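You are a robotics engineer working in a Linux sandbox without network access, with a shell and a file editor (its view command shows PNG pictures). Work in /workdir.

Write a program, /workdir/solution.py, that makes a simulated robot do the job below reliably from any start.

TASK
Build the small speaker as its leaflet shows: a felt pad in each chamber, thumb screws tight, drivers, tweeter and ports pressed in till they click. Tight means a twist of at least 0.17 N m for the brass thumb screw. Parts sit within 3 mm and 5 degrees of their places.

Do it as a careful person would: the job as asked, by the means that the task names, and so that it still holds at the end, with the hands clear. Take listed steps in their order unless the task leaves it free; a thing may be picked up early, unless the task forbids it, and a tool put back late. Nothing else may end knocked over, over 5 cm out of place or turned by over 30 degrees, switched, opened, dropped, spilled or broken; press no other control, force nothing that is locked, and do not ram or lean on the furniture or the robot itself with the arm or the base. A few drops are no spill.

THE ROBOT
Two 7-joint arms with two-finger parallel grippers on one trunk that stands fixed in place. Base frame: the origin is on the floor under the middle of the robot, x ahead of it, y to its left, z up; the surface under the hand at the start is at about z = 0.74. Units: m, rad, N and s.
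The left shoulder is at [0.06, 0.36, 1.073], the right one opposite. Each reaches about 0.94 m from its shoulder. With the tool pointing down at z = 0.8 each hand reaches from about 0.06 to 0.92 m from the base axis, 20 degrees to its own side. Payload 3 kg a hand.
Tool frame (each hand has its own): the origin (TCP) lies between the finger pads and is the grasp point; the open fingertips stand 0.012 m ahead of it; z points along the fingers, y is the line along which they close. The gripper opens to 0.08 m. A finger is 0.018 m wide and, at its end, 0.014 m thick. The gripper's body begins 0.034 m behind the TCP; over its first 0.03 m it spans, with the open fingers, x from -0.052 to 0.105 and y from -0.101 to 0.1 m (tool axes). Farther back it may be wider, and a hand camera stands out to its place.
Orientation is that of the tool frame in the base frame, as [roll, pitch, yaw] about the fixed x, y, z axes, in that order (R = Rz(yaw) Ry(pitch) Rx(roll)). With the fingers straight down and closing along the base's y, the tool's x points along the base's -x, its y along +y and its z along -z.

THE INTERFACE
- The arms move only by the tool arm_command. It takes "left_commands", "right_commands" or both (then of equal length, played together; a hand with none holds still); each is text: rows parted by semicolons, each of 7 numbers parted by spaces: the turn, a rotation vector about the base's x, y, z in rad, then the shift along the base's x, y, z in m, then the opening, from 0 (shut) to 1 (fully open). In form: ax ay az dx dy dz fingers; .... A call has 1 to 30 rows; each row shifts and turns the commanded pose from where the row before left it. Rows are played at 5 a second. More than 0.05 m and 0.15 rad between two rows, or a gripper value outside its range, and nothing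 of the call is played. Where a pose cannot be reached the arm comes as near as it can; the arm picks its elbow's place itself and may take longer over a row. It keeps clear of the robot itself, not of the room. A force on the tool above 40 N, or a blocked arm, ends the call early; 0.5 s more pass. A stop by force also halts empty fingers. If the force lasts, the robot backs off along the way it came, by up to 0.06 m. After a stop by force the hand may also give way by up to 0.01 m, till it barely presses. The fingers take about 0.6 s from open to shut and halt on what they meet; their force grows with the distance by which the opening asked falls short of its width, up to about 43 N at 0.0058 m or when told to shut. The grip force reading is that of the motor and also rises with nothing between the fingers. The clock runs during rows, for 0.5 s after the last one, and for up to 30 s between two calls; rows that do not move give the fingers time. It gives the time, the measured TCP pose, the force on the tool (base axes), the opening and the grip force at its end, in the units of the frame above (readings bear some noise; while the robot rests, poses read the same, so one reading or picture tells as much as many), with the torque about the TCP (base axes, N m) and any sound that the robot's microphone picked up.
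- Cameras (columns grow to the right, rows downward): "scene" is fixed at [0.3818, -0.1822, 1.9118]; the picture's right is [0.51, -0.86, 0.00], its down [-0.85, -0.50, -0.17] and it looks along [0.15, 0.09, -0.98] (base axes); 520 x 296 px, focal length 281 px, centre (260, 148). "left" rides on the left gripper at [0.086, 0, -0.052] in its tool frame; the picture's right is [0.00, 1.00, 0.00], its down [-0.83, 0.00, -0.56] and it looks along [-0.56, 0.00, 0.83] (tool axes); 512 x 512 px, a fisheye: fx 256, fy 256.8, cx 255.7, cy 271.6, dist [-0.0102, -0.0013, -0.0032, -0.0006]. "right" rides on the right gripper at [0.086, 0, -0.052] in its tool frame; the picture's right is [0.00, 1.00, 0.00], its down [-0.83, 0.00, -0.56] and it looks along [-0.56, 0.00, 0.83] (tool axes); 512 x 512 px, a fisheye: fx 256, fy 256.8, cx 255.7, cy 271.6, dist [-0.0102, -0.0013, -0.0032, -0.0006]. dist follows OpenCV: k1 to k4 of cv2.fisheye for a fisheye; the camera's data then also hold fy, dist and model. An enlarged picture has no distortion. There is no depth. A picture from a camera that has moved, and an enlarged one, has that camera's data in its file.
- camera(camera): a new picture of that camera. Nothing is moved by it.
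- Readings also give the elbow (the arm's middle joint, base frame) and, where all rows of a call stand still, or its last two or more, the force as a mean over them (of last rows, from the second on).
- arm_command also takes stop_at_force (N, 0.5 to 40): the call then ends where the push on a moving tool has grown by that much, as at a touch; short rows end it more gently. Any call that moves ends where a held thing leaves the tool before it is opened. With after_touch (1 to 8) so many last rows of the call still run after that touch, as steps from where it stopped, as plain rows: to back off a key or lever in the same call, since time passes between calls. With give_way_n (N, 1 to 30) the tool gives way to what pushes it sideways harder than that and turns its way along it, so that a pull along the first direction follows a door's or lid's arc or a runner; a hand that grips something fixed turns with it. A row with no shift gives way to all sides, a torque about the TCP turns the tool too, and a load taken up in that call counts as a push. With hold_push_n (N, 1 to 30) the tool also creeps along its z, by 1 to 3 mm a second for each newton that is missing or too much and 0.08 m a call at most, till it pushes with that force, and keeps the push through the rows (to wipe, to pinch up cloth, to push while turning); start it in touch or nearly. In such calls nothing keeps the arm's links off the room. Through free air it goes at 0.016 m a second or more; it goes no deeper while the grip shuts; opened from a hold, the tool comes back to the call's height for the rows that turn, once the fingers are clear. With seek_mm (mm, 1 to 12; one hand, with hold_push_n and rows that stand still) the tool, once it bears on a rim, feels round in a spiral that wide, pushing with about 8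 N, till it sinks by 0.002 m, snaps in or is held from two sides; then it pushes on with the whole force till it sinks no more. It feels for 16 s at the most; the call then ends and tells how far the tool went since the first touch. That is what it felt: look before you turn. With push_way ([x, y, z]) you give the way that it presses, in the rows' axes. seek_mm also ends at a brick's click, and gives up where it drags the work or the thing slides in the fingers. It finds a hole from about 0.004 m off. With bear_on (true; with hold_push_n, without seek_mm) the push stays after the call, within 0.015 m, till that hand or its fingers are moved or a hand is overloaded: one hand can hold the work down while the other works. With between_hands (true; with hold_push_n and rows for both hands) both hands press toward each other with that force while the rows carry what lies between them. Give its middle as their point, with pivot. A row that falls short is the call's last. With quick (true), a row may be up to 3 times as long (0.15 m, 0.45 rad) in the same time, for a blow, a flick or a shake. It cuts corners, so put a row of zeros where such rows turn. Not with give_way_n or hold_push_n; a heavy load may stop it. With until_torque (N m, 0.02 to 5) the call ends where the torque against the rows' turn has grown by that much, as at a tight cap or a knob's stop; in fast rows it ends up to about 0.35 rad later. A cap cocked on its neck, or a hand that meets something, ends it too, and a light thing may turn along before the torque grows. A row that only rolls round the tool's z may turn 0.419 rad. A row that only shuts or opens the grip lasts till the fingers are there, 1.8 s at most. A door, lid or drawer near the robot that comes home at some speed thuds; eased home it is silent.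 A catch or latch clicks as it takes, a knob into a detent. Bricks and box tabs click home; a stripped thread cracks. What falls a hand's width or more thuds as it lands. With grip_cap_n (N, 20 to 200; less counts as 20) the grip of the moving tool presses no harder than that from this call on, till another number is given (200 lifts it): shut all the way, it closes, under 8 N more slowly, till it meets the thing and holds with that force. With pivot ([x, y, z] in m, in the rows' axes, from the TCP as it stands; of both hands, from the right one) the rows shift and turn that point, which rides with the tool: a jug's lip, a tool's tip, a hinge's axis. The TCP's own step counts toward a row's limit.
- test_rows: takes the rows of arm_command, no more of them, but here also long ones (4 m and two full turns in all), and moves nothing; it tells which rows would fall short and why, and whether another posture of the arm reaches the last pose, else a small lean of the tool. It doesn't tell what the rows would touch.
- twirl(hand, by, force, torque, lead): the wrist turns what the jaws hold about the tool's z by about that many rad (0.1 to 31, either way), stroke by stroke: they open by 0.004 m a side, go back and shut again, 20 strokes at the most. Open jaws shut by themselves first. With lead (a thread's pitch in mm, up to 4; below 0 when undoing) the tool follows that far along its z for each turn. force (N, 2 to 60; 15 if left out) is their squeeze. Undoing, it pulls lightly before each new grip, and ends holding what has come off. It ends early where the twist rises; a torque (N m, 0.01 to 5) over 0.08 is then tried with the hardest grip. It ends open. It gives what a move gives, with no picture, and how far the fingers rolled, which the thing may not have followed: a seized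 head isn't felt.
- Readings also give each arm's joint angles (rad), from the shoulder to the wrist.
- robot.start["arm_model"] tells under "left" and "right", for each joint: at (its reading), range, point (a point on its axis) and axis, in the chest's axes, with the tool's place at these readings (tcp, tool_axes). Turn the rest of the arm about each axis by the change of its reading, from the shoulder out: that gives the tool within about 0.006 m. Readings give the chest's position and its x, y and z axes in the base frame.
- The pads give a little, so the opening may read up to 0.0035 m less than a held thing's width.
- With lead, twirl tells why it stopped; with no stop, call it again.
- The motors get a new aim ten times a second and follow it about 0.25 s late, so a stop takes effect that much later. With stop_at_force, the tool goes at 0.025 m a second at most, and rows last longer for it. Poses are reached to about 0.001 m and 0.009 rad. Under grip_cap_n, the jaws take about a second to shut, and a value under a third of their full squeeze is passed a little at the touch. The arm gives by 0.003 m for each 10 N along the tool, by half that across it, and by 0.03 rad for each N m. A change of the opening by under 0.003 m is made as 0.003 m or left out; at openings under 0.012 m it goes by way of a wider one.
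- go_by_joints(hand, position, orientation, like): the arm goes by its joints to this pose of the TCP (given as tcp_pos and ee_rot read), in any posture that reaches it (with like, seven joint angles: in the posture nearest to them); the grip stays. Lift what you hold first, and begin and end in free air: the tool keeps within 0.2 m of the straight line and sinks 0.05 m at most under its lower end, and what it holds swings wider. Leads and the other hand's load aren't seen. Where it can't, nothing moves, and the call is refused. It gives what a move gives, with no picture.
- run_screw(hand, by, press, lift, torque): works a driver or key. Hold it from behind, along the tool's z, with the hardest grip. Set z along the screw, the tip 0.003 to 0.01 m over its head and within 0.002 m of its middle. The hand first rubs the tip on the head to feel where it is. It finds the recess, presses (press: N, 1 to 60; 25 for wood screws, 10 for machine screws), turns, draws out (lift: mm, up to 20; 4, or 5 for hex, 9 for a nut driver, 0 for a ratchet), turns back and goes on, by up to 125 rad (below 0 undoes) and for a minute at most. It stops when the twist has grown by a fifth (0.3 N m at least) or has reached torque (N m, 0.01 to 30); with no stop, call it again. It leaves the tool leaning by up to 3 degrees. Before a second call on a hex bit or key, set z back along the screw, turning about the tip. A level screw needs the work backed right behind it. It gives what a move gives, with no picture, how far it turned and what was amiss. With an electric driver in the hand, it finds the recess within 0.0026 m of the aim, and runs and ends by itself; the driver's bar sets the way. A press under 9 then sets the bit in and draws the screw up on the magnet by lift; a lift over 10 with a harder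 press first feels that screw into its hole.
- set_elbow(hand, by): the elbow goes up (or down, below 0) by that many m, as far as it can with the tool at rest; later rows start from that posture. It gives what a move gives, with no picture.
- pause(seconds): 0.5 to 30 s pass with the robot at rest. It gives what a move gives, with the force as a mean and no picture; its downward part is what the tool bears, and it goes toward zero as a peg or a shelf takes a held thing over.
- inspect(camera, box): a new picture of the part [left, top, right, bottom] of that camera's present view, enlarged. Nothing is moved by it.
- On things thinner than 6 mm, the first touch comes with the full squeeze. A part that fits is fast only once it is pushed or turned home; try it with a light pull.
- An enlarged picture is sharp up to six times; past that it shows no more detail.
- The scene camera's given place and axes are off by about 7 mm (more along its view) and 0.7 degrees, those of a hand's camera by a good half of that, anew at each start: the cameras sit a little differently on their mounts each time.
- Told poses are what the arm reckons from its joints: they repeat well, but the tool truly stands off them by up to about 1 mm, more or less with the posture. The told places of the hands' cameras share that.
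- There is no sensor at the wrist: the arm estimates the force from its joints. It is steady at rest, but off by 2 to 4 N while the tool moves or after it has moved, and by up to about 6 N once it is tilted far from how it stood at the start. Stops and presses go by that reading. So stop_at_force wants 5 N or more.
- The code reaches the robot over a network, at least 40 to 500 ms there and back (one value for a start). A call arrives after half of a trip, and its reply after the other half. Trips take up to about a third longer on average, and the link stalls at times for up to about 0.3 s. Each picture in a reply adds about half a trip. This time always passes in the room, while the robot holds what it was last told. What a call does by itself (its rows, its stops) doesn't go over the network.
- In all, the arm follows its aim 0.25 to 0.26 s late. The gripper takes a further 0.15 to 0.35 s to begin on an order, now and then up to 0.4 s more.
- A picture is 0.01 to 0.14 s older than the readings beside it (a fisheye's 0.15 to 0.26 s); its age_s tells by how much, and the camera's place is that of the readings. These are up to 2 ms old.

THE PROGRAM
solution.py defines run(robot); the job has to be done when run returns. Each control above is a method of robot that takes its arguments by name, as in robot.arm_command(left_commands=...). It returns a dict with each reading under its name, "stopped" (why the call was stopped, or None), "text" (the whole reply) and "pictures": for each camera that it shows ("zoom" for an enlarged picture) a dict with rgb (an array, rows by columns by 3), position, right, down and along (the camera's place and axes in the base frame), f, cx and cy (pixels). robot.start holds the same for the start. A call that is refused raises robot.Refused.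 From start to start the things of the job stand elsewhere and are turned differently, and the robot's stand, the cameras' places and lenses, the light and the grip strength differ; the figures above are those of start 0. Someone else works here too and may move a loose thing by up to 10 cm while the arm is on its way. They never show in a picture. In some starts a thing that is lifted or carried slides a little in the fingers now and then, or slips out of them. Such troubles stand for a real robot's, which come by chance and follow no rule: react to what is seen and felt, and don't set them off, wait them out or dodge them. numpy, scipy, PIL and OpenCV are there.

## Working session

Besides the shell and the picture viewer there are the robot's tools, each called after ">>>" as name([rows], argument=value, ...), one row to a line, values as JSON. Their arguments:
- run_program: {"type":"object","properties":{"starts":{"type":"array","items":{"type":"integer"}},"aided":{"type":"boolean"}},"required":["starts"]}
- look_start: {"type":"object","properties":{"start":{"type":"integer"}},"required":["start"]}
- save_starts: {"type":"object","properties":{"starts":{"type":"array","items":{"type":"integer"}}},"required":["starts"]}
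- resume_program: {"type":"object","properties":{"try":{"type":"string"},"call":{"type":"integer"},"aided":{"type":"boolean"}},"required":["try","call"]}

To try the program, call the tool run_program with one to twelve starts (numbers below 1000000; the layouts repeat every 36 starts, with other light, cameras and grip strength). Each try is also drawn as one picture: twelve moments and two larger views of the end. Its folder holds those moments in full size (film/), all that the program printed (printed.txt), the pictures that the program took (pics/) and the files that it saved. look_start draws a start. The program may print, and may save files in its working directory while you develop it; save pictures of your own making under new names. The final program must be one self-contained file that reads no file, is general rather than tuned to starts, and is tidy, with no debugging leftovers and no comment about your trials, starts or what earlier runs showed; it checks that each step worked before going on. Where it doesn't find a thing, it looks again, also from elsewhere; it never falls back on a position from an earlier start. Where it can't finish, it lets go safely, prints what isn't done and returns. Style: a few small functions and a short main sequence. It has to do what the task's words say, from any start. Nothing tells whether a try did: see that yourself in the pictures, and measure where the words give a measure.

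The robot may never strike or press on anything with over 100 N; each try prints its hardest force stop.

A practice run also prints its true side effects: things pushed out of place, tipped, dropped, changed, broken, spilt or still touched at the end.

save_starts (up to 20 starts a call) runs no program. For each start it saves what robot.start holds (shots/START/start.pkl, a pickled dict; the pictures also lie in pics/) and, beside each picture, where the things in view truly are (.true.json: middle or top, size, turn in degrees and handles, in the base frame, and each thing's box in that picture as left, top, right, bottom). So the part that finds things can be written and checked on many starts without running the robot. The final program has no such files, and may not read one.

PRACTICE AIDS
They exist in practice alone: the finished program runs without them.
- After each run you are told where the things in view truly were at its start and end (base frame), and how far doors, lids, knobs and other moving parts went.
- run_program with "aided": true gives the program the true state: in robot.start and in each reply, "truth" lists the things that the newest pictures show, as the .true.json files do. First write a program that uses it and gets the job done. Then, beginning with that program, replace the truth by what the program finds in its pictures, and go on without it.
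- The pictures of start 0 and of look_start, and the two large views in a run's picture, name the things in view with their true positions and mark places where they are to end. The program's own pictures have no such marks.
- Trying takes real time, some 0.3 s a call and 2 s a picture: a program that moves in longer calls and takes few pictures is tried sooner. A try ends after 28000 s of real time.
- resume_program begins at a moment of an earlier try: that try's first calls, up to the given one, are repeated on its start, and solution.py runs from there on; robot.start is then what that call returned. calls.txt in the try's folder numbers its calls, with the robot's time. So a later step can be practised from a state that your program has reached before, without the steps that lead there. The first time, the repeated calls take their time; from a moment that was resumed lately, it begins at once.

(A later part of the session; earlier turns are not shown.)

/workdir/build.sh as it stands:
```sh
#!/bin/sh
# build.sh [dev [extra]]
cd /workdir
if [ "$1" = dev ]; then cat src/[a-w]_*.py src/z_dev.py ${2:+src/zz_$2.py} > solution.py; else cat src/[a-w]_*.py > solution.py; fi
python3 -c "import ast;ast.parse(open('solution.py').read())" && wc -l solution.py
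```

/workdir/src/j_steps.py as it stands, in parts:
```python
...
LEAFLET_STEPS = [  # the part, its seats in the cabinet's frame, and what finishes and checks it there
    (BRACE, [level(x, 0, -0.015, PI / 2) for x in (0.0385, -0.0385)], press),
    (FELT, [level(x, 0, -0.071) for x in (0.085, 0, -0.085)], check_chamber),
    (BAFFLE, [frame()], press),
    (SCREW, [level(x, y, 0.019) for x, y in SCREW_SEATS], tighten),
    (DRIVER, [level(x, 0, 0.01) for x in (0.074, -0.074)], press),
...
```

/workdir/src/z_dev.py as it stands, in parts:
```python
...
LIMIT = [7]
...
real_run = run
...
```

```bash
cd /workdir && cat src/i_carry.py src/j_steps.py
```

```text
# ---------------------------------------------------------------- fetching a part

def picks(bench, arm, T, grips, slack):
    """Yields (cost, grip) for the grips that the arm can take on the part at T, raised by up to slack."""
    grips = grips + [grip._replace(jaws=grip.width + 0.009) for grip in grips if grip.width]
    costs = [0.5 * angle(grip.G[:3, 2], -UP) * grip.final + (grip.jaws < grip.width + 0.01) for grip in grips]
    for cost, i, pose in options(bench, arm, [T @ g.G for g in grips], [np.vstack(hand(g.jaws)) for g in grips], costs, slack):
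        yield cost, grips[i]._replace(G=inv(T) @ pose)


def rough_grips(kind, T):
    """Grips across a small part however it lies, good only for moving it."""
    grips = [grip for point in (kind.middle, -UP * 0.005)
             for grip in pinches(inv(T) @ frame(at(T, point)), 0, 0.002, compass(24), range(-60, 61, 15))]
    widths = [2 * np.abs(at(inv(grip.G), kind.points)[:, 1]).max() for grip in grips]
    return [grip._replace(jaws=round(width + 0.01, 3)) for grip, width in zip(grips, widths) if width < 0.07]


def depth(kind, seat):
    """How far below the rim the seated part ends."""
    return kind.length - seat[2, 3]


def placings(bench, arm, kind, held, jaws, seats):
    """Yields (cost, seat, turned seat) for the ways in which the arm can put a part that it holds so."""
    ways = [(seat, seat @ level(0, 0, 0, turn)) for seat in seats for turn in kind.turns]
    poses = [bench.cabinet @ turned_seat @ inv(held) for _, turned_seat in ways]
    costs = [3 * dist(at(T, X * 0.086)[:2], bench.cabinet[:2, 3]) for T in poses]
    slack = max(0.006, depth(kind, seats[0]) - 0.012)
    for cost, i, _ in options(bench, arm, poses, [np.vstack(hand(round(jaws, 3)))] * len(poses), costs, slack):
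        yield cost, *ways[i]


def apart(first, second):
    """Whether two hands can have these grips at once."""
    a, b = ([at(grip.G, piece) for width in (grip.width, grip.jaws) for piece in hand(width)[:6]]
            + [at(grip.G, np.vstack(hand(0)[6:]))] for grip in (first, second))
    gap = lambda p, q: cKDTree(np.vstack(p)).query(np.vstack(q), distance_upper_bound=0.02)[0].min()
    return gap(a[-1:], b) > 0.009 and gap(a, b[-1:]) > 0.009 and gap(a, b) > 0.003


def meeting(bench, giver, first, second):
    """A pose of the part, over a free place, at which the other hand can take it over; or None."""
    taker, relief = bench.other(giver), bench.relief(0.02)
    across = unit(first.G[:3, 2] - second.G[:3, 2])
    down = unit(np.cross(np.cross(across, first.G[:3, 2] + second.G[:3, 2] - 0.05 * first.G[:3, 0]), across))
    side = Y * np.sign(taker.home[1, 3])
    R = np.c_[side, -UP, np.cross(side, -UP)] @ np.array([across, down, np.cross(across, down)])
    shape = np.vstack([at(grip.G, np.vstack(hand(grip.jaws))) for grip in (first, second)])
    poses = []
    for spot, yaw, pitch in product(bench.free_spots()[:90:9], (0, 0.5, -0.5), (0, -0.4)):
        P = frame(spot, rot(UP * yaw) @ rot(Y * pitch) @ R)
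        poses.append((abs(yaw) + abs(pitch) + abs(spot[1]), shifted(P, UP * (lift(np.maximum(relief, TABLE + 0.04), at(P, shape)) + 0.025))))
    for _, P in sorted(poses, key=lambda pose: 0.05 * pose[0] + pose[1][2, 3]):
        if P[2, 3] < 1.1 and all(reaches(arm, backed(P @ grip.G, back), relief)
                                 for arm, grip in ((giver, first), (taker, second)) for back in (0, 0.06)):
            return P
    return None


def plan(bench, kind, T, seats):
    """Which arm takes the part with which grip, and the second grip and the meeting if it is handed over."""
    def best(grips, n, slack=0.004):
        found = [(cost, arm, grip) for arm in bench.arms for cost, grip in islice(picks(bench, arm, T, grips, slack), n)]
        return sorted(found, key=lambda pick: pick[0])

    def seating(arm, grip):
        return next(placings(bench, arm, kind, inv(grip.G), grip.width + 0.01, seats), [np.inf])[0]

    finals = [grip for grip in kind.grips if grip.final]
    cost, arm, grip = min([(cost + seating(arm, grip), arm, grip) for cost, arm, grip in best(finals, 5)]
                          + [(np.inf, None, None)], key=lambda way: way[0])
    if cost < np.inf:
        return arm, grip, None
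    others = best([grip for grip in kind.grips if not grip.final], 6)
    for _, arm, grip in others if kind is not FELT else []:
        seconds = (g for g in sorted(finals, key=lambda g: g.G[2, 2]) if angle(g.G[:3, 2], grip.G[:3, 2]) > 1.2 and apart(grip, g))
        for second in islice(seconds, 3):
            if seating(bench.other(arm), second) < np.inf and (P := meeting(bench, arm, grip, second)) is not None:
                return arm, grip, (second, P)
    for _, arm, grip in best(kind.grips, 1) or best(rough_grips(kind, T), 1, np.ptp(at(T, kind.points)[:, 2]) / 2 + 0.004):
        return arm, grip._replace(final=False), None
    bench.leads[kind].append(T)
    raise Mishap(f'no hand gets to the {kind.name}')


def pick(bench, arm, kind, T, grip):
    """Takes the part at T, after a last look that it is still there."""
    arm.jaws, arm.let_go_at = grip.jaws, T
    bench.in_vain.append((kind.name, at(T, kind.middle)))
    travel(bench, arm, backed(T @ grip.G, 0.05))
    view = arm.zoom(kind, T)
    bottom = at(T, kind.points)[:, 2].min()
    seen, merit = kind.fit(bench.masked([view], bottom, 0.8 * kind.length), T, FLAT)
    if merit < kind.good - 0.2:
        raise Mishap(f'the {kind.name} is no longer there')
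    goal = seen @ grip.G
    arm.move(backed(goal, 0.025))
    arm.feel(goal)
    if dist(arm.p, goal[:3, 3]) > 0.004:
        raise Mishap(f'the hand met something on its way to the {kind.name}')
    arm.grasp(kind, seen, grip)
    bench.in_vain.pop()
    arm.move(shifted(arm.aim, 0.03 * (seen[:3, 2] if seen[2, 2] > 0.75 else UP)))


def hand_over(bench, giver, second, P):
    """Passes the load to the other hand, which it returns."""
    taker, kind = bench.other(giver), giver.load
    travel(bench, giver, P @ inv(giver.held))
    giver.check_load(0.6)
    P = giver.T @ giver.held
    taker.jaws, goal = second.jaws, P @ second.G
    travel(bench, taker, backed(goal, 0.06), alone=False)
    taker.move(backed(goal, 0.02))
    taker.feel(goal)
    giver.play(STILL[:1], giver.aim)
    taker.grasp(kind, P, second)
    giver.release(0.01)
    giver.let_go_at = None
    giver.move(shifted(backed(giver.aim, 0.05), 0.03 * goal[:3, 2]))
    giver.move(backed(giver.aim, 0.04))
    park(bench, giver)
    return taker


def lay_down(bench, arm):
    """Puts the load down on a free place."""
    shape = arm.shape()
    poses = [tool(spot + UP * (shape[:, 2].max() + 0.002), yaw) for spot in bench.free_spots()[:60:5] for yaw in compass(8)]
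    costs = np.arange(len(poses)) / 50 + np.random.default_rng(int(1e5 * arm.p[2])).random(len(poses))
    _, _, T = cheapest([(arm, options(bench, arm, poses, [shape] * len(poses), costs, 0.03, 0.015))], 'a free place')
    travel(bench, arm, shifted(T, UP * 0.025))
    arm.feel(T, force=6)
    arm.release(0.01)


def fetch(bench, kind, seats):
    """Returns an arm that holds a part of this kind ready for one of the seats."""
    T = locate(bench, kind)
    arm, grip, passing = plan(bench, kind, T, seats)
    pick(bench, arm, kind, T, grip)
    if passing:
        return hand_over(bench, arm, *passing)
    if not grip.final:
        raise Mishap(f'the {kind.name} has to be laid down elsewhere first')
    return arm


# ---------------------------------------------------------------- fitting a part

def insert(bench, arm, seats):
    """Sets the load into the handiest of the seats and lets go."""
    kind = arm.load
    _, _, seat = next(placings(bench, arm, kind, arm.held, arm.loose, seats), (0, 0, None))
    if seat is None:
        raise Mishap(f'no hand gets to a seat for the {kind.name}')
    entry = depth(kind, seat) + 0.004
    seated = lambda up: shifted(bench.cabinet @ seat @ inv(arm.held), UP * up)
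    for _ in range(4):
        aside = (UP * 0.07 - unit(seated(0)[:3, 0] * [1, 1, 0]) * 0.08) * (kind is BAFFLE)  # so as to see past it
        travel(bench, arm, shifted(seated(entry + 0.015), aside))
        if not sight(bench, arm):
            continue
        if kind is BAFFLE:
            arm.move(seated(entry + 0.015))
        if not arm.check_load():
            raise Mishap(f'the {kind.name} has shifted in the fingers')
        rise = max(lift(bench.relief(0.003), at(seated(0), np.vstack(hand(round(arm.loose, 3))))), 0)
        arm.move(seated(max(entry, rise)))
        arm.feel(seated(rise - 0.003))
        proud = lambda: arm.p[2] - seated(rise)[2, 3] > max(0.005, 0.2 * entry)
        if proud() and kind is not FELT:
            arm.play(STILL, hold_push_n=8, seek_mm=4, push_way=[0, 0, -1])
            if proud():
                arm.feel(shifted(arm.aim, UP * (seated(rise - 0.003)[2, 3] - arm.p[2])))
        if not proud():
            return arm.release()
    raise Mishap(f'the {kind.name} does not go into its seat')


def hover(bench, kind, seat, jaws, point):
    """Brings a hand over the point of the seated part and checks that the part is there.

    Returns the arm and its pose with the fingertips at that point."""
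    for _ in range(3):
        poses = [tool(at(bench.cabinet @ seat, point) + UP * 0.012, yaw) for yaw in compass(24)]
        costs = lambda arm: [3 * dist(at(T, X * 0.086)[:2], bench.cabinet[:2, 3]) + dist(T, arm.T) for T in poses]
        arm, i, _ = cheapest([(arm, options(bench, arm, poses, [np.vstack(hand(jaws))] * 24, costs(arm), 0.004))
                              for arm in bench.arms], f'the seat of the {kind.name}')
        arm.jaws = 0.07
        travel(bench, arm, shifted(poses[i], UP * 0.05))
        if kind is BAFFLE or sight(bench, arm):
            break
    T = bench.cabinet @ seat
    free = FLAT * [0.01 if kind is BRACE else 1, 1, 1, 1, 1, 1]
    seen, merit = kind.fit([arm.zoom(kind, T).without(*bench.parts())], T, free, about=T, ground=RIM)
    if merit < 0.3 or dist(seen[:3, 3], T[:3, 3]) > 0.004:
        raise Mishap(f'the {kind.name} is not in its seat')
    arm.jaws = jaws
    goal = frame(at(seen, point) + UP * 0.012, poses[i][:3, :3])
    arm.move(shifted(goal, UP * 0.02), shifted(goal, UP * 0.02))
    return arm, goal


def press(bench, kind, seat):
    """Presses on the part's rim with the fingertips till it is home; those that click have to."""
    jaws = {DRIVER: 0.05, TWEETER: 0.028}.get(kind, 0.0)
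    arm, goal = hover(bench, kind, seat, jaws, X * 0.033 * (kind is BAFFLE))
    arm.feel(shifted(goal, -UP * 0.008), force=6)
    if not -0.003 < arm.p[2] - goal[2, 3] < 0.008:
        raise Mishap(f'the {kind.name} is not in its seat')
    for force in (12, 22, 30) if isinstance(kind, Round) else (10,):
        arm.play(STILL * 5, hold_push_n=force)
        if 'snap' in arm.text:
            return
    if abs(arm.p[2] - goal[2, 3]) > 0.003:
        raise Mishap(f'the {kind.name} does not go home')


def tighten(bench, kind, seat):
    """Turns the screw in till the twist on it is well over the 0.17 N m that count as tight."""
    arm, goal = hover(bench, kind, seat, 0.034, -UP * 0.01)
    arm.feel(goal)
    for _ in range(5):
        arm.call('twirl', hand=arm.side, by=31, force=60, torque=0.22, lead=0.8)
        if 'torque asked for' in arm.text:
            return
    raise Mishap(f'the {kind.name} does not tighten')


def check_chamber(bench, kind, seat):
    """Looks that a felt pad lies on the chamber's floor."""
    floor = shifted(bench.cabinet @ seat, -UP * kind.length)
    views = look_round(bench, floor[:3, 3])
    found = find(kind, bench.masked(views, FLOOR), floor, 0.035)
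    if not any(merit > 0.35 and T[2, 2] > 0.9 and abs(at(inv(floor), at(T, kind.middle))[0]) < 0.035 for merit, T in found):
        raise Mishap(f'the {kind.name} is not in its chamber')


# ---------------------------------------------------------------- the job

LEAFLET_STEPS = [  # the part, its seats in the cabinet's frame, and what finishes and checks it there
    (BRACE, [level(x, 0, -0.015, PI / 2) for x in (0.0385, -0.0385)], press),
    (FELT, [level(x, 0, -0.071) for x in (0.085, 0, -0.085)], check_chamber),
    (BAFFLE, [frame()], press),
    (SCREW, [level(x, y, 0.019) for x, y in SCREW_SEATS], tighten),
    (DRIVER, [level(x, 0, 0.01) for x in (0.074, -0.074)], press),
    (TWEETER, [level(0, 0, 0.01)], press),
    (PORT, [level(x, 0, 0.008) for x in (0.1275, -0.1275)], press)]


def free_hands(bench):
    """Lays down what is held, opens the jaws and takes the hands up."""
    for arm in sorted(bench.arms, key=lambda arm: arm.load is not None):
        try:
            if arm.load:
                lay_down(bench, arm)
            elif arm.opening > arm.jaws + 0.001:
                arm.set_jaws(min(arm.opening + 0.015, 0.08))
        except Mishap:
            if arm.load:
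                arm.feel(shifted(arm.aim, UP * (TABLE - arm.p[2])), force=6)
                arm.release()
        if arm.p[2] < 1:
            arm.follow([backed(arm.aim, 0.05)])


def install(bench, kind, seats, finish):
    """Fills the seats with parts of this kind; what goes wrong is tried again."""
    seats = list(seats)
    for _ in range(len(seats) + 12):
        for arm in bench.arms:
            arm.let_go_at = None
        try:
            insert(bench, fetch(bench, kind, seats), seats)
        except Mishap as why:
            print(f'Trying again, as {why}.')
            free_hands(bench)
        for T in [arm.let_go_at for arm in bench.arms if arm.let_go_at is not None][:1]:
            i = int(np.argmin([dist(at(bench.cabinet, seat[:3, 3])[:2], T[:2, 3]) for seat in seats]))
            if dist(at(bench.cabinet, seats[i][:3, 3])[:2], T[:2, 3]) < 0.05 and finished(bench, kind, seats[i], finish):
                bench.fitted.append((kind, seats.pop(i)))
            else:
                bench.leads[kind].insert(0, T)
        if not seats:
            return
    raise Missing(f'a {kind.name} could not be fitted')


def finished(bench, kind, seat, finish):
    try:
        finish(bench, kind, seat)
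        bench.closed |= kind is BAFFLE
        return True
    except Mishap as why:
        print(f'Trying again, as {why}.')
        free_hands(bench)
        return False


def retry(step, *arguments):
    for _ in range(3):
        try:
            return step(*arguments)
        except Mishap as why:
            failure = why
    raise Missing(failure)


def run(robot):
    bench = Bench([Arm(robot, 'left'), Arm(robot, 'right')])
    try:
        retry(learn_bench, bench)
        for kind, seats, finish in LEAFLET_STEPS:
            install(bench, kind, seats, finish)
        print('The speaker is built.')
    except (Missing, Mishap) as why:
        left = [f'{len(seats) - sum(k is kind for k, _ in bench.fitted)} x {kind.name}' for kind, seats, _ in LEAFLET_STEPS]
        print(f'Not finished, as {why}. Still to fit: {", ".join(item for item in left if item[0] != "0")}.')
        free_hands(bench)
    for arm in bench.arms:
        park(bench, arm)
```

```bash
cd /workdir && cat src/z_dev.py src/zz_late.py src/zz_learn.py lib.py t37.py lg.sh lq.sh ed.py; ls runs
```

```text
# ======== dev only
import pickle, functools, traceback
np.set_printoptions(precision=4, suppress=True, linewidth=220)
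LOG = open('log.txt', 'w')
def log(*a):
    print(*a, file=LOG, flush=True)
SPY = None
TN = {'felt pad': 'felt', 'thumb screw': 'brass thumb screw', 'driver': 'cone driver', 'tweeter': 'dome tweeter', 'port': 'port tube', 'brace': 'window brace', 'baffle': 'small baffle', 'cabinet': 'speaker cabinet'}
class Spy:
    def __init__(s, robot, n=0):
        s._r = robot; s.start = robot.start; s.Refused = robot.Refused; s.n = n; s.truth = robot.start.get('truth', []); s.all = {}; s.truths = {}
    def __getattr__(s, name):
        if name.startswith('_'): raise AttributeError(name)
        def f(**kw):
            s.n += 1
            opts = {k: v for k, v in kw.items() if not k.endswith('_commands') and k not in ('like', 'orientation', 'position', 'hand')}
            try: r = getattr(s._r, name)(**kw)
            except s.Refused as e:
                log(f'  #{s.n} {name} {opts} REFUSED {e}'); raise
            if name in ('camera', 'inspect'):
                s.truth = r.get('truth', []); s.truths[s.n] = s.truth; pickle.dump(s.truths, open('truths.pkl', 'wb'))
                for t in s.truth: s.all[t['name'], tuple(t['centre'])] = t
                log(f'  #{s.n} {name} {kw["camera"]}'); return r
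            extra = [l for l in r['text'].split('\n') if not l.startswith(('left_', 'right_', 'chest', 'time_s', 'left joints', 'right joints', 'stops so far'))]
            hs = [h for h in ('left', 'right') if kw.get('hand') == h or h + '_commands' in kw]
            extra = [l.split('; the commanded')[0].replace('the force on the tool changed by as much as was asked', 'TOUCH') for l in extra]
            rows = sum(v.count(';') + 1 for k, v in kw.items() if k.endswith('_commands'))
            st = ' '.join(f"{h[0].upper()} p{r[h+'_tcp_pos']} F{r[h+'_ft_force']} w{r[h+'_opening']} q7 {r[h+'_joint angles'][6]}" for h in hs if h + '_tcp_pos' in r)
            log(f"  #{s.n} {name[:5]}{rows or ''} t{r.get('time_s')} {st} {opts or ''} {extra or ''}".replace(', ', ',') + ' || ' + ' '.join(str(r.get(h + '_joint angles')) + ' || rot' + str(r.get(h + '_ee_rot')) + ' g' + str(r.get(h + '_gripper_force')) + ' M' + str(r.get(h + '_wrist_torque')) for h in hs))
            return r
        return f
def show(T):
    return f"{T[:3,3].round(4)} yaw {np.degrees(heading(T[:3,0])):.1f} tilt {np.degrees(angle(T[:3,2],UP)):.0f}"
def vs(kind, T):
    c = at(T, kind.middle); tt = [t for t in SPY.truth if TN.get(kind.name, '?') in t['name'] and 'rack' not in t['name']]
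    if not tt: return ''
    t = min(tt, key=lambda t: dist(t['centre'], c))
    return f"[err {np.round((c - t['centre']) * 1000, 1)} true tilt {t['tilt']} yaw {t['yaw']}]"
def wrap_fn(owner, name, after=None, before=None):
    fn = owner[name] if isinstance(owner, dict) else getattr(owner, name)
    @functools.wraps(fn)
    def g(*a, **k):
        t0 = time.process_time()
        if before: log(f'> {name}', before(*a, **k))
        try: r = fn(*a, **k)
        except (Mishap, Missing) as e:
            if not getattr(e, 'told', 0): log(f'!! {name}: {e}'); e.told = 1
            raise
        if after: log(f'< {name} {time.process_time() - t0:.0f}s', after(r, *a, **k))
        return r
    owner.__setitem__(name, g) if isinstance(owner, dict) else setattr(owner, name, g)
KINDS = {k.name: k for k in (BRACE, FELT, BAFFLE, SCREW, DRIVER, TWEETER, PORT)}
def save_state(b, tag):
    d = dict(b.__dict__); d.pop('arms'); d['views'] = []
    d['leads'] = {k.name: v for k, v in b.leads.items()}; d['fitted'] = [(k.name, s) for k, s in b.fitted]
    pickle.dump(dict(bench=d, cams=[(a.camera.mount, a.camera.wood) for a in b.arms], start=FIRST, n=SPY.n, truth=list(SPY.all.values())), open(f'state_{tag}.pkl', 'wb'))
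def load_state(b, st):
    d = dict(st['bench']); d['leads'] = {KINDS[k]: v for k, v in d['leads'].items()}; d['fitted'] = [(KINDS[k], s) for k, s in d['fitted']]
    b.__dict__.update(d)
    for a, (m, w) in zip(b.arms, st['cams']): a.camera.mount, a.camera.wood = m, w
G = globals()
lean = lambda T: f"lean {np.degrees(angle(T[:3,2],-UP)):.0f} cam {np.degrees(heading(T[:3,0])):.0f}"
wrap_fn(G, 'calibrate', after=lambda r, b, a, *_: f"{a.side} {a.camera.mount} {show(b.cabinet)} {vs(CABINET, b.cabinet)}")
wrap_fn(G, 'best_found', before=lambda k, f, n=1: f"{k.name} {[(round(float(m), 2), show(T)) for m, T in f[:n + 1]]}")
wrap_fn(G, 'learn_bench', after=lambda r, b: f"low {b.low} blocks {[show(T) for T, _ in b.blocks]}")
wrap_fn(Bench, 'search', after=lambda r, b, k, *a: f"{k.name} " + ' | '.join(f"{m:.2f} {T[:3,3].round(3)} t{np.degrees(angle(T[:3,2],UP)):.0f}" for m, T in r[:6]))
wrap_fn(G, 'locate', after=lambda T, b, k: f"{show(T)} {vs(k, T)}")
wrap_fn(G, 'plan', after=lambda r, b, k, T, s: f"{r[0].side} final {r[1].final} w {r[1].width} {lean(T @ r[1].G)}" + (f" meet {r[2][1][:3,3].round(3)} giver {lean(r[2][1] @ r[1].G)} taker {lean(r[2][1] @ r[2][0].G)}" if r[2] else ''))
wrap_fn(G, 'fetch', before=lambda b, k, s: (save_state(b, SPY.n), f"===== {k.name} ({len(s)} to go) after call {SPY.n}")[1])
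wrap_fn(G, 'sight', after=lambda r, b, a: f"{r} {show(b.cabinet)} {vs(BAFFLE if b.closed else CABINET, b.cabinet)}")
wrap_fn(Arm, 'check_load', after=lambda r, a, *_: f"{r} held {a.held[:3,3].round(4)} z {a.held[:3,2].round(3)} {vs(a.load, a.T @ a.held)}")
wrap_fn(Arm, 'grasp', after=lambda r, a, k, T, g: f"held {a.held[:3,3].round(4)} z {a.held[:3,2].round(3)}")
for n in ('insert', 'hand_over', 'lay_down', 'free_hands', 'survey'): wrap_fn(G, n, before=lambda *a: '')
wrap_fn(G, 'finished', before=lambda b, k, s, f: s[:3, 3], after=lambda r, *a: r)
BEST = [0]
wrap_fn(Arm, 'check_load', before=lambda a, *_: BEST.__setitem__(0, -1) or '')
for cls in (Round, Plate):
    def logged(fit):
        def g(self, views, T, free, *a, **k):
            r = fit(self, views, T, free, *a, **k)
            who = traceback.extract_stack(limit=2)[0].name
            if who in ('pick', 'sight', 'hover') or who == 'check_load' and (r[1] > BEST[0] or BEST[0] < 0): BEST[0] = r[1]; log(f"  fit {who} {self.name} merit {r[1]:.2f} moved {np.round((r[0][:3,3] - T[:3,3]) * 1000, 1)} turned {np.degrees(rotvec(r[0][:3,:3] @ T[:3,:3].T)).round(1)} {vs(self, r[0])}")
            return r
        return g
    cls.fit = logged(cls.fit)
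class Abort(Exception): pass
LIMIT = [7]
def count(fn):
    def g(*a):
        LIMIT[0] -= 1
        if LIMIT[0] < 0: save_state(a[0], SPY.n); raise Abort()
        return fn(*a)
    return g
free_hands = count(free_hands)
real_run = run
def run(robot):
    global SPY, FIRST
    SPY = Spy(robot); FIRST = robot.start
    try: dev_run(SPY)
    except Abort: print('ABORT')
    except Exception:
        log(traceback.format_exc()); print(traceback.format_exc()[-120:])
dev_run = real_run
def dev_run(robot):
    del LEAFLET_STEPS[:2]
    real_run(robot)
def dev_run(robot):
    bench = Bench([Arm(robot, 'left'), Arm(robot, 'right')])
    learn_bench(bench)
    for kind in (FELT, SCREW, DRIVER, TWEETER, PORT):
        bench.search(kind, bench.views, np.array([0.6, 0, TABLE]), 0.7)
    save_state(bench, 'learn')
import glob,json,pickle,sys,os,warnings
from PIL import Image
for f in sorted(glob.glob('/workdir/src/[a-w]_*.py')): exec(compile(open(f).read(),f,'exec'))
np.set_printoptions(precision=4, suppress=True, linewidth=220)
def load(f):
    f=f.replace('.png','')
    p=json.load(open(f+'.json')); p['rgb']=np.array(Image.open(f+'.png').convert('RGB')); return p
def show(T):
    return f"{T[:3,3].round(4)} yaw {np.degrees(heading(T[:3,0])):.2f} z {T[:3,2].round(3)}"
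def tile(ims,cols,out='m.png'):
    w=max(i.shape[1] for i in ims);h=max(i.shape[0] for i in ims)
    W=np.zeros((h*((len(ims)+cols-1)//cols),w*cols,3),np.uint8)
    for k,i in enumerate(ims):
        if i.ndim==2: i=np.dstack([i]*3)
        W[h*(k//cols):h*(k//cols)+i.shape[0],w*(k%cols):w*(k%cols)+i.shape[1]]=np.clip(i,0,255)
    Image.fromarray(W).save(out)
def crop(v,rgb,point,half,n=100):
    "upright crop + function that maps 3d points into it"
    T=along(point,point-v.eye); im=cv2.remap(rgb,*[a.astype(np.float32).copy() for a in np.moveaxis(v.project(grid(T,half,half/n)),-1,0)],cv2.INTER_CUBIC)
    f=dist(point,v.eye)*n/half
    def to(P):
        c=(P-v.eye)@T[:3,:3]; return c[:,:2]/c[:,2:]*f+n
    return im,to

import re
class Run:
    "views and bench of a logged run, by call number"
    def __init__(s,run,start):
        s.d=f'/workdir/runs/{run:03d}_start{start}/' ; s.log=open(s.d+'log.txt').read().split('\n')
        fs=[f for f in sorted(glob.glob(s.d+'pics/*.png'),key=lambda f:int(os.path.basename(f).split('_')[0])) if not os.path.basename(f).startswith('000_')]
        s.calls=[];op={'left':.08,'right':.08};P={}
        for l in s.log:
            m=re.match(r'  #(\d+) (camera|inspect) (\w+)',l)
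            if m: s.calls.append((int(m[1]),m[2],m[3],op[m[3]]))
            for h,w in re.findall(r' ([LR]) p\[[^]]*\] F\[[^]]*\] w([\d.]+)',l): op['left' if h=='L' else 'right']=float(w)
        s.files={c[0]:(f,)+c[1:] for c,f in zip(s.calls,fs)}
        s.states=sorted(int(f.split('_')[-1][:-4]) for f in glob.glob(s.d+'state_[0-9]*.pkl'))
        s.at(0)
    def at(s,n):
        k=max([k for k in s.states if k<=n],default=s.states[0] if s.states else 'learn')
        s.st=st=pickle.load(open(s.d+f'state_{k}.pkl','rb'))
        class R: start=st['start']
        s.bench=b=Bench([Arm(R,'left'),Arm(R,'right')])
        K={k.name:k for k in (BRACE,FELT,BAFFLE,SCREW,DRIVER,TWEETER,PORT)}
        d=dict(st['bench']); d['leads']={K[k]:v for k,v in d['leads'].items()}; d['fitted']=[(K[k],x) for k,x in d['fitted']]
        b.__dict__.update(d)
        for a,(m,w) in zip(b.arms,st['cams']): a.camera.mount,a.camera.wood=m,w
        return b
    def view(s,n):
        f,ctl,side,w=s.files[n]; arm=s.bench.arms[side=='right']; p=load(f); v=View(p,arm.camera)
        if ctl=='camera': v.clear[415:]=0; T=v.told@inv(arm.perch)
        else:
            pos=[l for l in s.log if (m:=re.match(r'  #(\d+) .* [LR] p\[',l)) and int(m[1])<n and f' {side[0].upper()} p[' in l][-1]
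            q=np.array(eval(pos.split(' || ')[1])); T=arm.chain.forward(q)[0]; T[:3,3]=v.told[:3,3]-T[:3,:3]@arm.perch[:3,3]
            m=re.search(r'rot(\[[^]]*\])',pos)
            if m: T=frame(eval(re.search(r'p(\[[^]]*\])',pos)[1]),Rotation.from_euler('xyz',eval(m[1])).as_matrix())
        v=v.without(*(at(T,piece) for piece in hand(round(w,3))[:6])); v.rgb=p['rgb']; v.tool=T; v.arm=arm
        return v
    def truth(s,n):
        return pickle.load(open(s.d+'truths.pkl','rb'))[n]
def draw(v,pts,k=2,col=(0,255,0),im=None):
    im=cv2.resize(v.rgb,None,fx=k,fy=k,interpolation=cv2.INTER_CUBIC) if im is None else im
    for u in v.project(pts): cv2.circle(im,tuple((k*u+(k-1)/2).round().astype(int).tolist()),1,col,-1)
    return im
from lib import *
def why(b,kind,T,seats):
    out=[]
    for arm in b.arms:
        fin=list(islice(picks(b,arm,T,[g for g in kind.grips if g.final],0.004),5)); oth=list(islice(picks(b,arm,T,[g for g in kind.grips if not g.final],0.004),6))
        out.append((len(fin),len(oth)))
    return out
if __name__=='__main__':
  r=Run(19,5); b=r.at(60); seats=LEAFLET_STEPS[3][1]
  for p,yaw in (((0.79,-0.138),-63),((0.843,-0.222),18),((0.384,-0.373),111),((0.645,-0.333),-83)):
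    T=level(*p,0.751,np.radians(yaw+180))@frame(turn=Y*PI/2)@frame(-SCREW.middle); keep=b.clutter.copy()
    b.clutter[np.linalg.norm(MAP[...,:2]-p,axis=2)<SCREW.size+0.012]=False
    arm,g,ps=plan(b,SCREW,T,seats); print(p,why(b,SCREW,T,seats),arm.side,g.width,ps is not None); b.clutter=keep
  R=b.relief(0); tile([cv2.resize(((R-0.74)*1500).clip(0,255)[::-1,::-1].T[::-1,::-1][::-1].T.T.copy(),None,fx=1,fy=1)],1)
#!/bin/sh
# lg.sh run start [from [to]] : compact log
sed 's/ || .*//' /workdir/runs/$1_start$2/log.txt | grep -v "^ *[~^]\|^  File\|camera \(left\|right\)$\|inspect \(left\|right\)$" | sed "s/'//g; s/stop_at_force/saf/g; s/arm_c/a/" | awk -v a="${3:-0}" -v b="${4:-99999}" '{ if (match($0,/^  #[0-9]+/)) n=substr($0,4,RLENGTH-3)+0; if (n>=a && n<=b) print }' | cut -c1-${W:-260}
#!/bin/sh
# quiet log: without plain moves
/workdir/lg.sh "$@" | grep -v "^  #[0-9]* a[0-9]* [^{[]*\[[^]]*\] F\[[^]]*\] w[0-9.]* q7 [-0-9.]* *$" | grep -v "^> check_load\|^< sight\|^> free_h\|^> insert\|^    \|^< grasp" | sed 's/ turned \[[^]]*\]//; s/true tilt/tt/'
def rep(p,a,b,n=1):
    p='/workdir/src/'+p; s=open(p).read()
    assert s.count(a)>=1,(p,a[:60])
    assert n!=1 or s.count(a)==1,('many',p,a[:60])
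    open(p,'w').write(s.replace(a,b))
002_start0
003_start0
004_start0
005_start0
005_start1
005_start2
005_start3
005_start7
005_start9
006_start2
007_start2
008_start2
009_start2
010_start2
011_start2
012_start2
013_start8
014_start10
014_start11
014_start12
014_start3
014_start5
014_start8
015_start10
015_start12
015_start3
016_start12
017_start10
017_start12
017_start3
017_start5
018_start10
018_start12
018_start3
018_start5
019_start10
019_start12
019_start3
019_start5
```

```bash
cd /workdir && cat > src/zz_late2.py <<'E'
def dev_run(robot):
    del LEAFLET_STEPS[3]
    del LEAFLET_STEPS[:2]
    LIMIT[0] = 9
    real_run(robot)
E
./build.sh dev late2
```

```text
1538 solution.py
```

>>> run_program(starts=[3,5,8,12], aided=true)

```text
start 3: the program ran to its end; ended at 1207 s after 453 calls; force stops 1, the hardest at 40 N; side effects: cs driver1 is still touched; picture: runs/020_start3/film.png
truly, at the start (base frame, m): small speaker cabinet middle [0.507, 0.142, 0.79], turned 2.0 degrees; window brace middle [0.496, 0.369, 0.787], turned -118.0 degrees; window brace middle [0.542, 0.345, 0.787], turned -118.0 degrees; felt pad middle [0.7, 0.407, 0.75], turned -94.0 degrees; felt pad middle [0.735, 0.249, 0.75], turned 15.0 degrees; felt pad middle [0.802, 0.343, 0.75], turned 17.0 degrees; small baffle middle [0.754, 0.03, 0.768], turned -89.0 degrees; brass thumb screw middle [0.56, -0.052, 0.751], turned 157.0 degrees; brass thumb screw middle [0.407, -0.019, 0.751], turned -68.0 degrees; brass thumb screw middle [0.619, -0.094, 0.751], turned 104.0 degrees; brass thumb screw middle [0.795, -0.16, 0.751], turned -167.0 degrees; cone driver middle [0.41, -0.144, 0.762], turned 72.0 degrees; cone driver middle [0.469, -0.401,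 0.762], turned -87.0 degrees; dome tweeter middle [0.568, -0.314, 0.753], turned 51.0 degrees; port tube middle [0.642, -0.017, 0.755], turned -22.0 degrees; port tube middle [0.862, -0.214, 0.755], turned 3.0 degrees
truly, at the end (base frame, m): small speaker cabinet middle [0.502, 0.145, 0.79], turned 2.0 degrees; window brace middle [0.496, 0.369, 0.787], turned -118.0 degrees; window brace middle [0.542, 0.345, 0.787], turned -118.0 degrees; felt pad middle [0.7, 0.407, 0.75], turned -94.0 degrees; felt pad middle [0.735, 0.249, 0.75], turned 15.0 degrees; felt pad middle [0.802, 0.343, 0.75], turned 17.0 degrees; small baffle middle [0.502, 0.145, 0.834], turned 2.0 degrees; brass thumb screw middle [0.56, -0.052, 0.751], turned 157.0 degrees; brass thumb screw middle [0.407, -0.019, 0.751], turned -68.0 degrees; brass thumb screw middle [0.619, -0.094, 0.751], turned 104.0 degrees; cone driver middle [0.576, 0.148, 0.827], turned 74.0 degrees; cone driver middle [0.414, 0.143, 1.006], turned 80.0 degrees; dome tweeter middle [0.568, -0.314, 0.753], turned 51.0 degrees; port tube middle [0.642, -0.017, 0.755], turned -22.0 degrees; port tube middle [0.862, -0.214, 0.755], turned 3.0 degrees; brace rack middle [0.519, 0.357, 0.753], turned -118.0 degrees
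Trying again, as the baffle is not in its seat.
Trying again, as the driver does not go into its seat.
Trying again, as the driver does not go into its seat.
Trying again, as the driver does not go into its seat.
Trying again, as the driver does not go into its seat.
Trying again, as the driver does not go into its seat.
Trying again, as the driver does not go into its seat.
Trying again, as the driver does not go into its seat.
Trying again, as the driver does not go into its seat.
Trying again, as the driver does not go into its seat.
ABORT

start 5: the program ran to its end; ended at 1062 s after 398 calls; force stops 0; side effects: cs driver1 is still touched; picture: runs/020_start5/film.png
truly, at the start (base frame, m): small speaker cabinet middle [0.429, 0.011, 0.79], turned 4.0 degrees; window brace middle [0.577, 0.366, 0.787], turned -96.0 degrees; window brace middle [0.629, 0.36, 0.787], turned -96.0 degrees; felt pad middle [0.812, 0.397, 0.75], turned 178.0 degrees; felt pad middle [0.49, 0.17, 0.75], turned -88.0 degrees; felt pad middle [0.756, 0.289, 0.75], turned 147.0 degrees; small baffle middle [0.728, 0.076, 0.768], turned -84.0 degrees; brass thumb screw middle [0.843, -0.222, 0.751], turned 18.0 degrees; brass thumb screw middle [0.384, -0.373, 0.751], turned 111.0 degrees; brass thumb screw middle [0.645, -0.333, 0.751], turned -83.0 degrees; brass thumb screw middle [0.79, -0.138, 0.751], turned -63.0 degrees; cone driver middle [0.486, -0.253, 0.762], turned 139.0 degrees; cone driver middle [0.614, -0.141, 0.762], turned 74.0 degrees; dome tweeter middle [0.564, -0.435, 0.753], turned -87.0 degrees; port tube middle [0.743, -0.438, 0.755], turned -76.0 degrees; port tube middle [0.712, -0.139, 0.755], turned -16.0 degrees
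truly, at the end (base frame, m): small speaker cabinet middle [0.429, 0.011, 0.79], turned 4.0 degrees; window brace middle [0.577, 0.366, 0.787], turned -96.0 degrees; window brace middle [0.629, 0.36, 0.787], turned -96.0 degrees; felt pad middle [0.812, 0.397, 0.75], turned 178.0 degrees; felt pad middle [0.49, 0.17, 0.75], turned -88.0 degrees; felt pad middle [0.756, 0.289, 0.75], turned 147.0 degrees; small baffle middle [0.429, 0.011, 0.834], turned -176.0 degrees; brass thumb screw middle [0.843, -0.222, 0.751], turned 18.0 degrees; brass thumb screw middle [0.384, -0.373, 0.751], turned 111.0 degrees; brass thumb screw middle [0.645, -0.333, 0.751], turned -83.0 degrees; brass thumb screw middle [0.79, -0.138, 0.751], turned -63.0 degrees; cone driver middle [0.502, 0.016, 0.827], turned 144.0 degrees; cone driver middle [0.344, 0.006, 1.006], turned -146.0 degrees; dome tweeter middle [0.564, -0.435, 0.753], turned -87.0 degrees; port tube middle [0.743, -0.438, 0.755], turned -76.0 degrees; port tube middle [0.711, -0.141, 0.755], turned -63.0 degrees
Trying again, as the driver does not go into its seat.
Trying again, as the driver does not go into its seat.
Trying again, as the driver does not go into its seat.
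Trying again, as the driver is no longer there.
Trying again, as the driver does not go into its seat.
Trying again, as the driver does not go into its seat.
Trying again, as the driver does not go into its seat.
Trying again, as the driver does not go into its seat.
Trying again, as the driver does not go into its seat.
Trying again, as the driver does not go into its seat.
ABORT

start 8: the program ran to its end; ended at 1058 s after 439 calls; force stops 1, the hardest at 40 N; side effects: cs driver0 is still touched; picture: runs/020_start8/film.png
truly, at the start (base frame, m): small speaker cabinet middle [0.49, 0.104, 0.79], turned -2.0 degrees; window brace middle [0.415, 0.315, 0.787], turned -85.0 degrees; window brace middle [0.467, 0.319, 0.787], turned -85.0 degrees; felt pad middle [0.725, 0.213, 0.75], turned 117.0 degrees; felt pad middle [0.633, 0.381, 0.75], turned -107.0 degrees; felt pad middle [0.798, 0.351, 0.75], turned 86.0 degrees; small baffle middle [0.747, 0.0, 0.768], turned -95.0 degrees; brass thumb screw middle [0.882, -0.328, 0.751], turned -31.0 degrees; brass thumb screw middle [0.506, -0.009, 0.751], turned 40.0 degrees; brass thumb screw middle [0.57, -0.335, 0.751], turned -179.0 degrees; brass thumb screw middle [0.501, -0.093, 0.751], turned 159.0 degrees; cone driver middle [0.428, -0.091, 0.762], turned -90.0 degrees; cone driver middle [0.384, -0.297, 0.762], turned -129.0 degrees; dome tweeter middle [0.543, -0.467, 0.753], turned -23.0 degrees; port tube middle [0.564, -0.131, 0.755], turned -133.0 degrees; port tube middle [0.798, -0.249, 0.754], turned -12.0 degrees
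truly, at the end (base frame, m): small speaker cabinet middle [0.489, 0.104, 0.79], turned -2.0 degrees; window brace middle [0.415, 0.315, 0.787], turned -85.0 degrees; window brace middle [0.467, 0.319, 0.787], turned -85.0 degrees; felt pad middle [0.725, 0.213, 0.75], turned 117.0 degrees; felt pad middle [0.633, 0.381, 0.75], turned -107.0 degrees; felt pad middle [0.798, 0.351, 0.75], turned 86.0 degrees; small baffle middle [0.489, 0.105, 0.834], turned -2.0 degrees; brass thumb screw middle [0.882, -0.328, 0.751], turned -31.0 degrees; brass thumb screw middle [0.506, -0.009, 0.751], turned 40.0 degrees; brass thumb screw middle [0.57, -0.335, 0.751], turned -179.0 degrees; brass thumb screw middle [0.501, -0.093, 0.751], turned 159.0 degrees; cone driver middle [0.443, 0.028, 1.007], turned 134.0 degrees; cone driver middle [0.563, 0.103, 0.827], turned -131.0 degrees; dome tweeter middle [0.543, -0.467, 0.753], turned -23.0 degrees; port tube middle [0.564, -0.131, 0.755], turned -133.0 degrees; port tube middle [0.798, -0.249, 0.754], turned -12.0 degrees
Trying again, as the driver does not go into its seat.
Trying again, as the driver does not go into its seat.
Trying again, as the driver does not go into its seat.
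Trying again, as the driver does not go into its seat.
Trying again, as the driver does not go into its seat.
Trying again, as the driver does not go into its seat.
Trying again, as the driver does not go into its seat.
Trying again, as the driver does not go into its seat.
Trying again, as the driver does not go into its seat.
Trying again, as the driver does not go into its seat.
ABORT

start 12: the program ran to its end; ended at 1075 s after 358 calls; force stops 0; side effects: cs felt2 is still touched; cs driver0 is still touched; picture: runs/020_start12/film.png
truly, at the start (base frame, m): small speaker cabinet middle [0.589, 0.039, 0.79], turned -90.0 degrees; window brace middle [0.539, 0.319, 0.787], turned -89.0 degrees; window brace middle [0.591, 0.32, 0.787], turned -89.0 degrees; felt pad middle [0.39, 0.27, 0.75], turned -46.0 degrees; felt pad middle [0.781, 0.372, 0.75], turned -97.0 degrees; felt pad middle [0.677, 0.284, 0.75], turned 49.0 degrees; small baffle middle [0.749, -0.001, 0.768], turned -86.0 degrees; brass thumb screw middle [0.563, -0.246, 0.751], turned -53.0 degrees; brass thumb screw middle [0.548, -0.449, 0.751], turned -33.0 degrees; brass thumb screw middle [0.42, -0.126, 0.751], turned 107.0 degrees; brass thumb screw middle [0.42, -0.322, 0.751], turned 99.0 degrees; cone driver middle [0.447, -0.03, 0.762], turned 123.0 degrees; cone driver middle [0.327, -0.226, 0.762], turned 126.0 degrees; dome tweeter middle [0.856, -0.355, 0.753], turned 155.0 degrees; port tube middle [0.938, -0.225, 0.755], turned 105.0 degrees; port tube middle [0.472, -0.399, 0.755], turned -146.0 degrees
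truly, at the end (base frame, m): small speaker cabinet middle [0.587, 0.04, 0.79], turned -91.0 degrees; window brace middle [0.539, 0.319, 0.787], turned -89.0 degrees; window brace middle [0.591, 0.32, 0.787], turned -89.0 degrees; felt pad middle [0.323, 0.4, 1.279], turned 10.0 degrees; small baffle middle [0.587, 0.039, 0.834], turned 89.0 degrees; brass thumb screw middle [0.563, -0.246, 0.751], turned -53.0 degrees; brass thumb screw middle [0.548, -0.449, 0.751], turned -33.0 degrees; brass thumb screw middle [0.42, -0.126, 0.751], turned 107.0 degrees; brass thumb screw middle [0.42, -0.322, 0.751], turned 99.0 degrees; cone driver middle [0.628, -0.034, 1.006], turned -72.0 degrees; cone driver middle [0.588, 0.113, 0.827], turned -175.0 degrees; dome tweeter middle [0.856, -0.355, 0.753], turned 155.0 degrees; port tube middle [0.938, -0.225, 0.755], turned 105.0 degrees; port tube middle [0.472, -0.399, 0.755], turned -146.0 degrees; baffle rest middle [0.749, -0.001, 0.751], turned -86.0 degrees; fittings block middle [0.72, -0.26, 0.752], turned -90.0 degrees
Trying again, as the grip on the driver failed.
Trying again, as the grip on the driver failed.
Trying again, as the grip on the driver failed.
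Trying again, as the grip on the driver failed.
Trying again, as the driver does not go into its seat.
Trying again, as the driver does not go into its seat.
Trying again, as the driver does not go into its seat.
Trying again, as the driver does not go into its seat.
Trying again, as the driver does not go into its seat.
Trying again, as the driver does not go into its seat.
ABORT
```

```bash
cd /workdir && W=230 ./lq.sh 020 5 55 190 | head -120
```

```text
  fit hover baffle merit 0.91 moved [ 1.6  0.4 -0.2] [err [ 0.5 -2.3  0.2] tt 0 yaw -176.0]
  #58 a7 t203.9 L p[0.464,0.011,0.8524] F[0.6,2.2,0.5] w0.0 q7 -0.895 {saf: 6} [stopped in row 6 (left hand): TOUCH]
  #59 a10 t206.8 L p[0.464,0.011,0.8523] F[-2.0,5.0,9.8] w0.0 q7 -0.897 {hold_push_n: 10} 
< finished 0s True
> fetch ===== driver (2 to go) after call 59
< search 14s driver 0.67 [ 0.485 -0.253  0.783] t0 | 0.64 [ 0.614 -0.141  0.783] t0 | 0.55 [0.509 0.168 0.748] t80 | 0.55 [0.775 0.286 0.743] t90 | 0.08 [0.743 0.093 0.735] t90 | 0.01 [0.748 0.076 0.762] t81
< search 2s driver 0.86 [ 0.485 -0.253  0.783] t0 | 0.76 [ 0.614 -0.142  0.783] t0 | -0.17 [ 0.365 -0.513  0.83 ] t55 | -0.72 [ 0.383 -0.385  0.738] t0 | -0.74 [ 0.389 -0.375  0.772] t76
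< locate 17s [ 0.485  -0.2527  0.783 ] yaw 0.0 tilt 0 [err [-1.   0.3 -0.5] tt 0 yaw 139.0]
< plan 1s right final True w 0.06 lean 0 cam 180
  fit pick driver merit 0.91 moved [1.1 0.4 0. ] [err [ 0.1  0.6 -0.5] tt 0 yaw 139.0]
  #71 a7 t253.2 R p[0.4835,-0.2512,0.7825] F[-0.6,-1.1,1.4] w0.0801 q7 0.401 {saf: 8} 
  fit sight baffle merit 0.57 moved [ 0.4  3.2 -0. ] [err [-0.7  0.5 -0. ] tt 0 yaw -176.0]
  fit check_load driver merit 0.78 moved [ 2.2  0.6 -0.1] [err [ 2.2  0.4 -1.4] tt 0 yaw 144.0]
  fit check_load driver merit 0.78 moved [-3.8  0.4  0. ] [err [ 2.7  0.6 -1.3] tt 0 yaw 144.0]
  fit check_load driver merit 0.79 moved [1.8 0.8 6.3] [err [ 2.   0.6 -1. ] tt 0 yaw 144.0]
< check_load 0s True held [-0.0048 -0.0006 -0.0003] z [-0.018  0.004 -1.   ] [err [ 2.2  0.4 -1.4] tt 0 yaw 144.0]
  #78 a9 t267.6 R p[0.4997,0.0161,0.8521] F[1.3,-1.4,0.9] w0.0595 q7 0.852 {saf: 8} [stopped in row 9 (right hand): TOUCH]
> finished [0.074 0.    0.01 ]
  fit sight baffle merit 0.88 moved [-1.7 -0.3 -0.1] [err [-1.4  0.2 -0.1] tt 0 yaw -176.0]
  fit hover driver merit 0.87 moved [ 0. -0.  0.] [err [-0.6 -0.   0.2] tt 0 yaw 144.0]
  #84 a7 t277.0 R p[0.5017,0.0166,0.8622] F[0.3,-1.2,0.3] w0.0505 q7 0.867 {saf: 6} [stopped in row 6 (right hand): TOUCH]
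  #85 a10 t279.9 R p[0.5019,0.0168,0.862] F[-0.3,-2.0,12.2] w0.0505 q7 0.869 {hold_push_n: 12} 
  #86 a10 t282.8 R p[0.5019,0.0167,0.8609] F[-3.4,-5.4,21.3] w0.0503 q7 0.869 {hold_push_n: 22} [heard: snap]
< finished 0s True
> fetch ===== driver (1 to go) after call 86
< search 3s driver 0.85 [ 0.614 -0.141  0.783] t0 | 0.14 [ 0.722 -0.161  0.741] t83 | 0.13 [ 0.555 -0.021  0.772] t76 | -0.10 [0.51  0.015 0.872] t76 | -0.10 [0.479 0.028 0.872] t76 | -0.10 [0.502 0.012 0.854] t0
< locate 4s [ 0.6136 -0.141   0.783 ] yaw 0.0 tilt 0 [err [-0.4  0.  -0.5] tt 0 yaw 74.0]
< plan 1s right final True w 0.06 lean 0 cam 150
  fit pick driver merit 0.86 moved [ 1.5 -0.8  0. ] [err [ 1.1 -0.7 -0.5] tt 0 yaw 74.0]
  #97 a7 t308.6 R p[0.6156,-0.142,0.7835] F[-0.6,0.4,0.7] w0.0801 q7 1.012 {saf: 8} 
  fit sight baffle merit 0.50 moved [-0.4 -0.9  0. ] [err [-1.8 -0.7  0. ] tt 0 yaw -176.0]
  fit sight baffle merit 0.50 moved [ 0.1 -0.4  0.1] [err [-1.7 -0.7  0.1] tt 0 yaw -176.0]
  fit sight baffle merit 0.49 moved [ 0.  -0.5 -0.1] [err [-1.8 -0.7 -0.1] tt 0 yaw -176.0]
  fit sight baffle merit 0.49 moved [ 0.3 -0.1  0.2] [err [-1.8 -0.6  0.2] tt 0 yaw -176.0]
!! insert: the driver does not go into its seat
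> lay_down 
  #118 go_by t366.2 R p[0.4138,-0.239,0.8721] F[1.1,-0.6,-0.9] w0.0592 q7 -0.051  
  #119 go_by t368.2 R p[0.4134,-0.2385,0.8724] F[-0.8,-0.4,-1.4] w0.0592 q7 0.059  
  #121 a7 t372.6 R p[0.42,-0.2599,0.7857] F[0.5,-1.1,-1.3] w0.0592 q7 0.307 {saf: 6} 
> fetch ===== driver (1 to go) after call 123
< search 3s driver 0.86 [ 0.418 -0.261  0.783] t0 | -0.19 [ 0.33  -0.474  0.772] t76 | -0.75 [ 0.384 -0.374  0.772] t76
< locate 4s [ 0.418  -0.2606  0.783 ] yaw 0.0 tilt 0 [err [-0.  -0.6 -0.5] tt 0 yaw 104.0]
< plan 1s right final True w 0.06 lean 0 cam 180
  fit pick driver merit 0.94 moved [1.1 0.4 0. ] [err [ 1.1 -0.2 -0.5] tt 0 yaw 104.0]
  #133 a7 t398.8 R p[0.4188,-0.2601,0.7835] F[0.1,-0.5,1.6] w0.0801 q7 0.33 {saf: 8} 
  fit sight baffle merit 0.49 moved [ 0.1 -0.2 -0. ] [err [-1.7 -0.8 -0. ] tt 0 yaw -176.0]
  fit sight baffle merit 0.48 moved [-0.1 -0.8  0. ] [err [-1.8 -0.9  0. ] tt 0 yaw -176.0]
  fit sight baffle merit 0.49 moved [ 0.2 -0.7 -0.1] [err [-1.7 -1.  -0.1] tt 0 yaw -176.0]
  fit sight baffle merit 0.48 moved [ 0.2 -0.4  0.2] [err [-1.6 -0.7  0.2] tt 0 yaw -176.0]
!! insert: the driver does not go into its seat
> lay_down 
  #154 a7 t454.3 R p[0.4607,-0.201,0.7843] F[-0.2,-1.2,-0.2] w0.0592 q7 -2.69 {saf: 6} 
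> fetch ===== driver (1 to go) after call 156
< search 1s driver 0.86 [ 0.462 -0.202  0.783] t0
< locate 2s [ 0.4616 -0.2016  0.783 ] yaw 0.0 tilt 0 [err [-0.4  0.4 -0.5] tt 0 yaw -76.0]
< plan 1s right final True w 0.06 lean 0 cam 180
  fit pick driver merit 0.91 moved [1.5 0.  0. ] [err [ 1.1  0.4 -0.5] tt 0 yaw -76.0]
  #167 a7 t484.9 R p[0.4622,-0.2018,0.783] F[0.0,-0.9,0.3] w0.0801 q7 0.506 {saf: 8} 
  fit sight baffle merit 0.48 moved [ 0.1 -0.6  0.1] [err [-1.8 -0.9  0.1] tt 0 yaw -176.0]
  fit sight baffle merit 0.49 moved [ 0.1 -0.4  0.1] [err [-1.6 -0.8  0.1] tt 0 yaw -176.0]
  fit sight baffle merit 0.48 moved [-0.  -0.4 -0. ] [err [-1.8 -0.8 -0. ] tt 0 yaw -176.0]
  fit sight baffle merit 0.49 moved [-0.1 -0.3  0.2] [err [-1.8 -0.8  0.2] tt 0 yaw -176.0]
!! insert: the driver does not go into its seat
> lay_down 
  #187 a7 t540.4 R p[0.4583,-0.2002,0.7836] F[0.0,-1.2,-0.6] w0.0592 q7 0.895 {saf: 6} 
> fetch ===== driver (1 to go) after call 189
```

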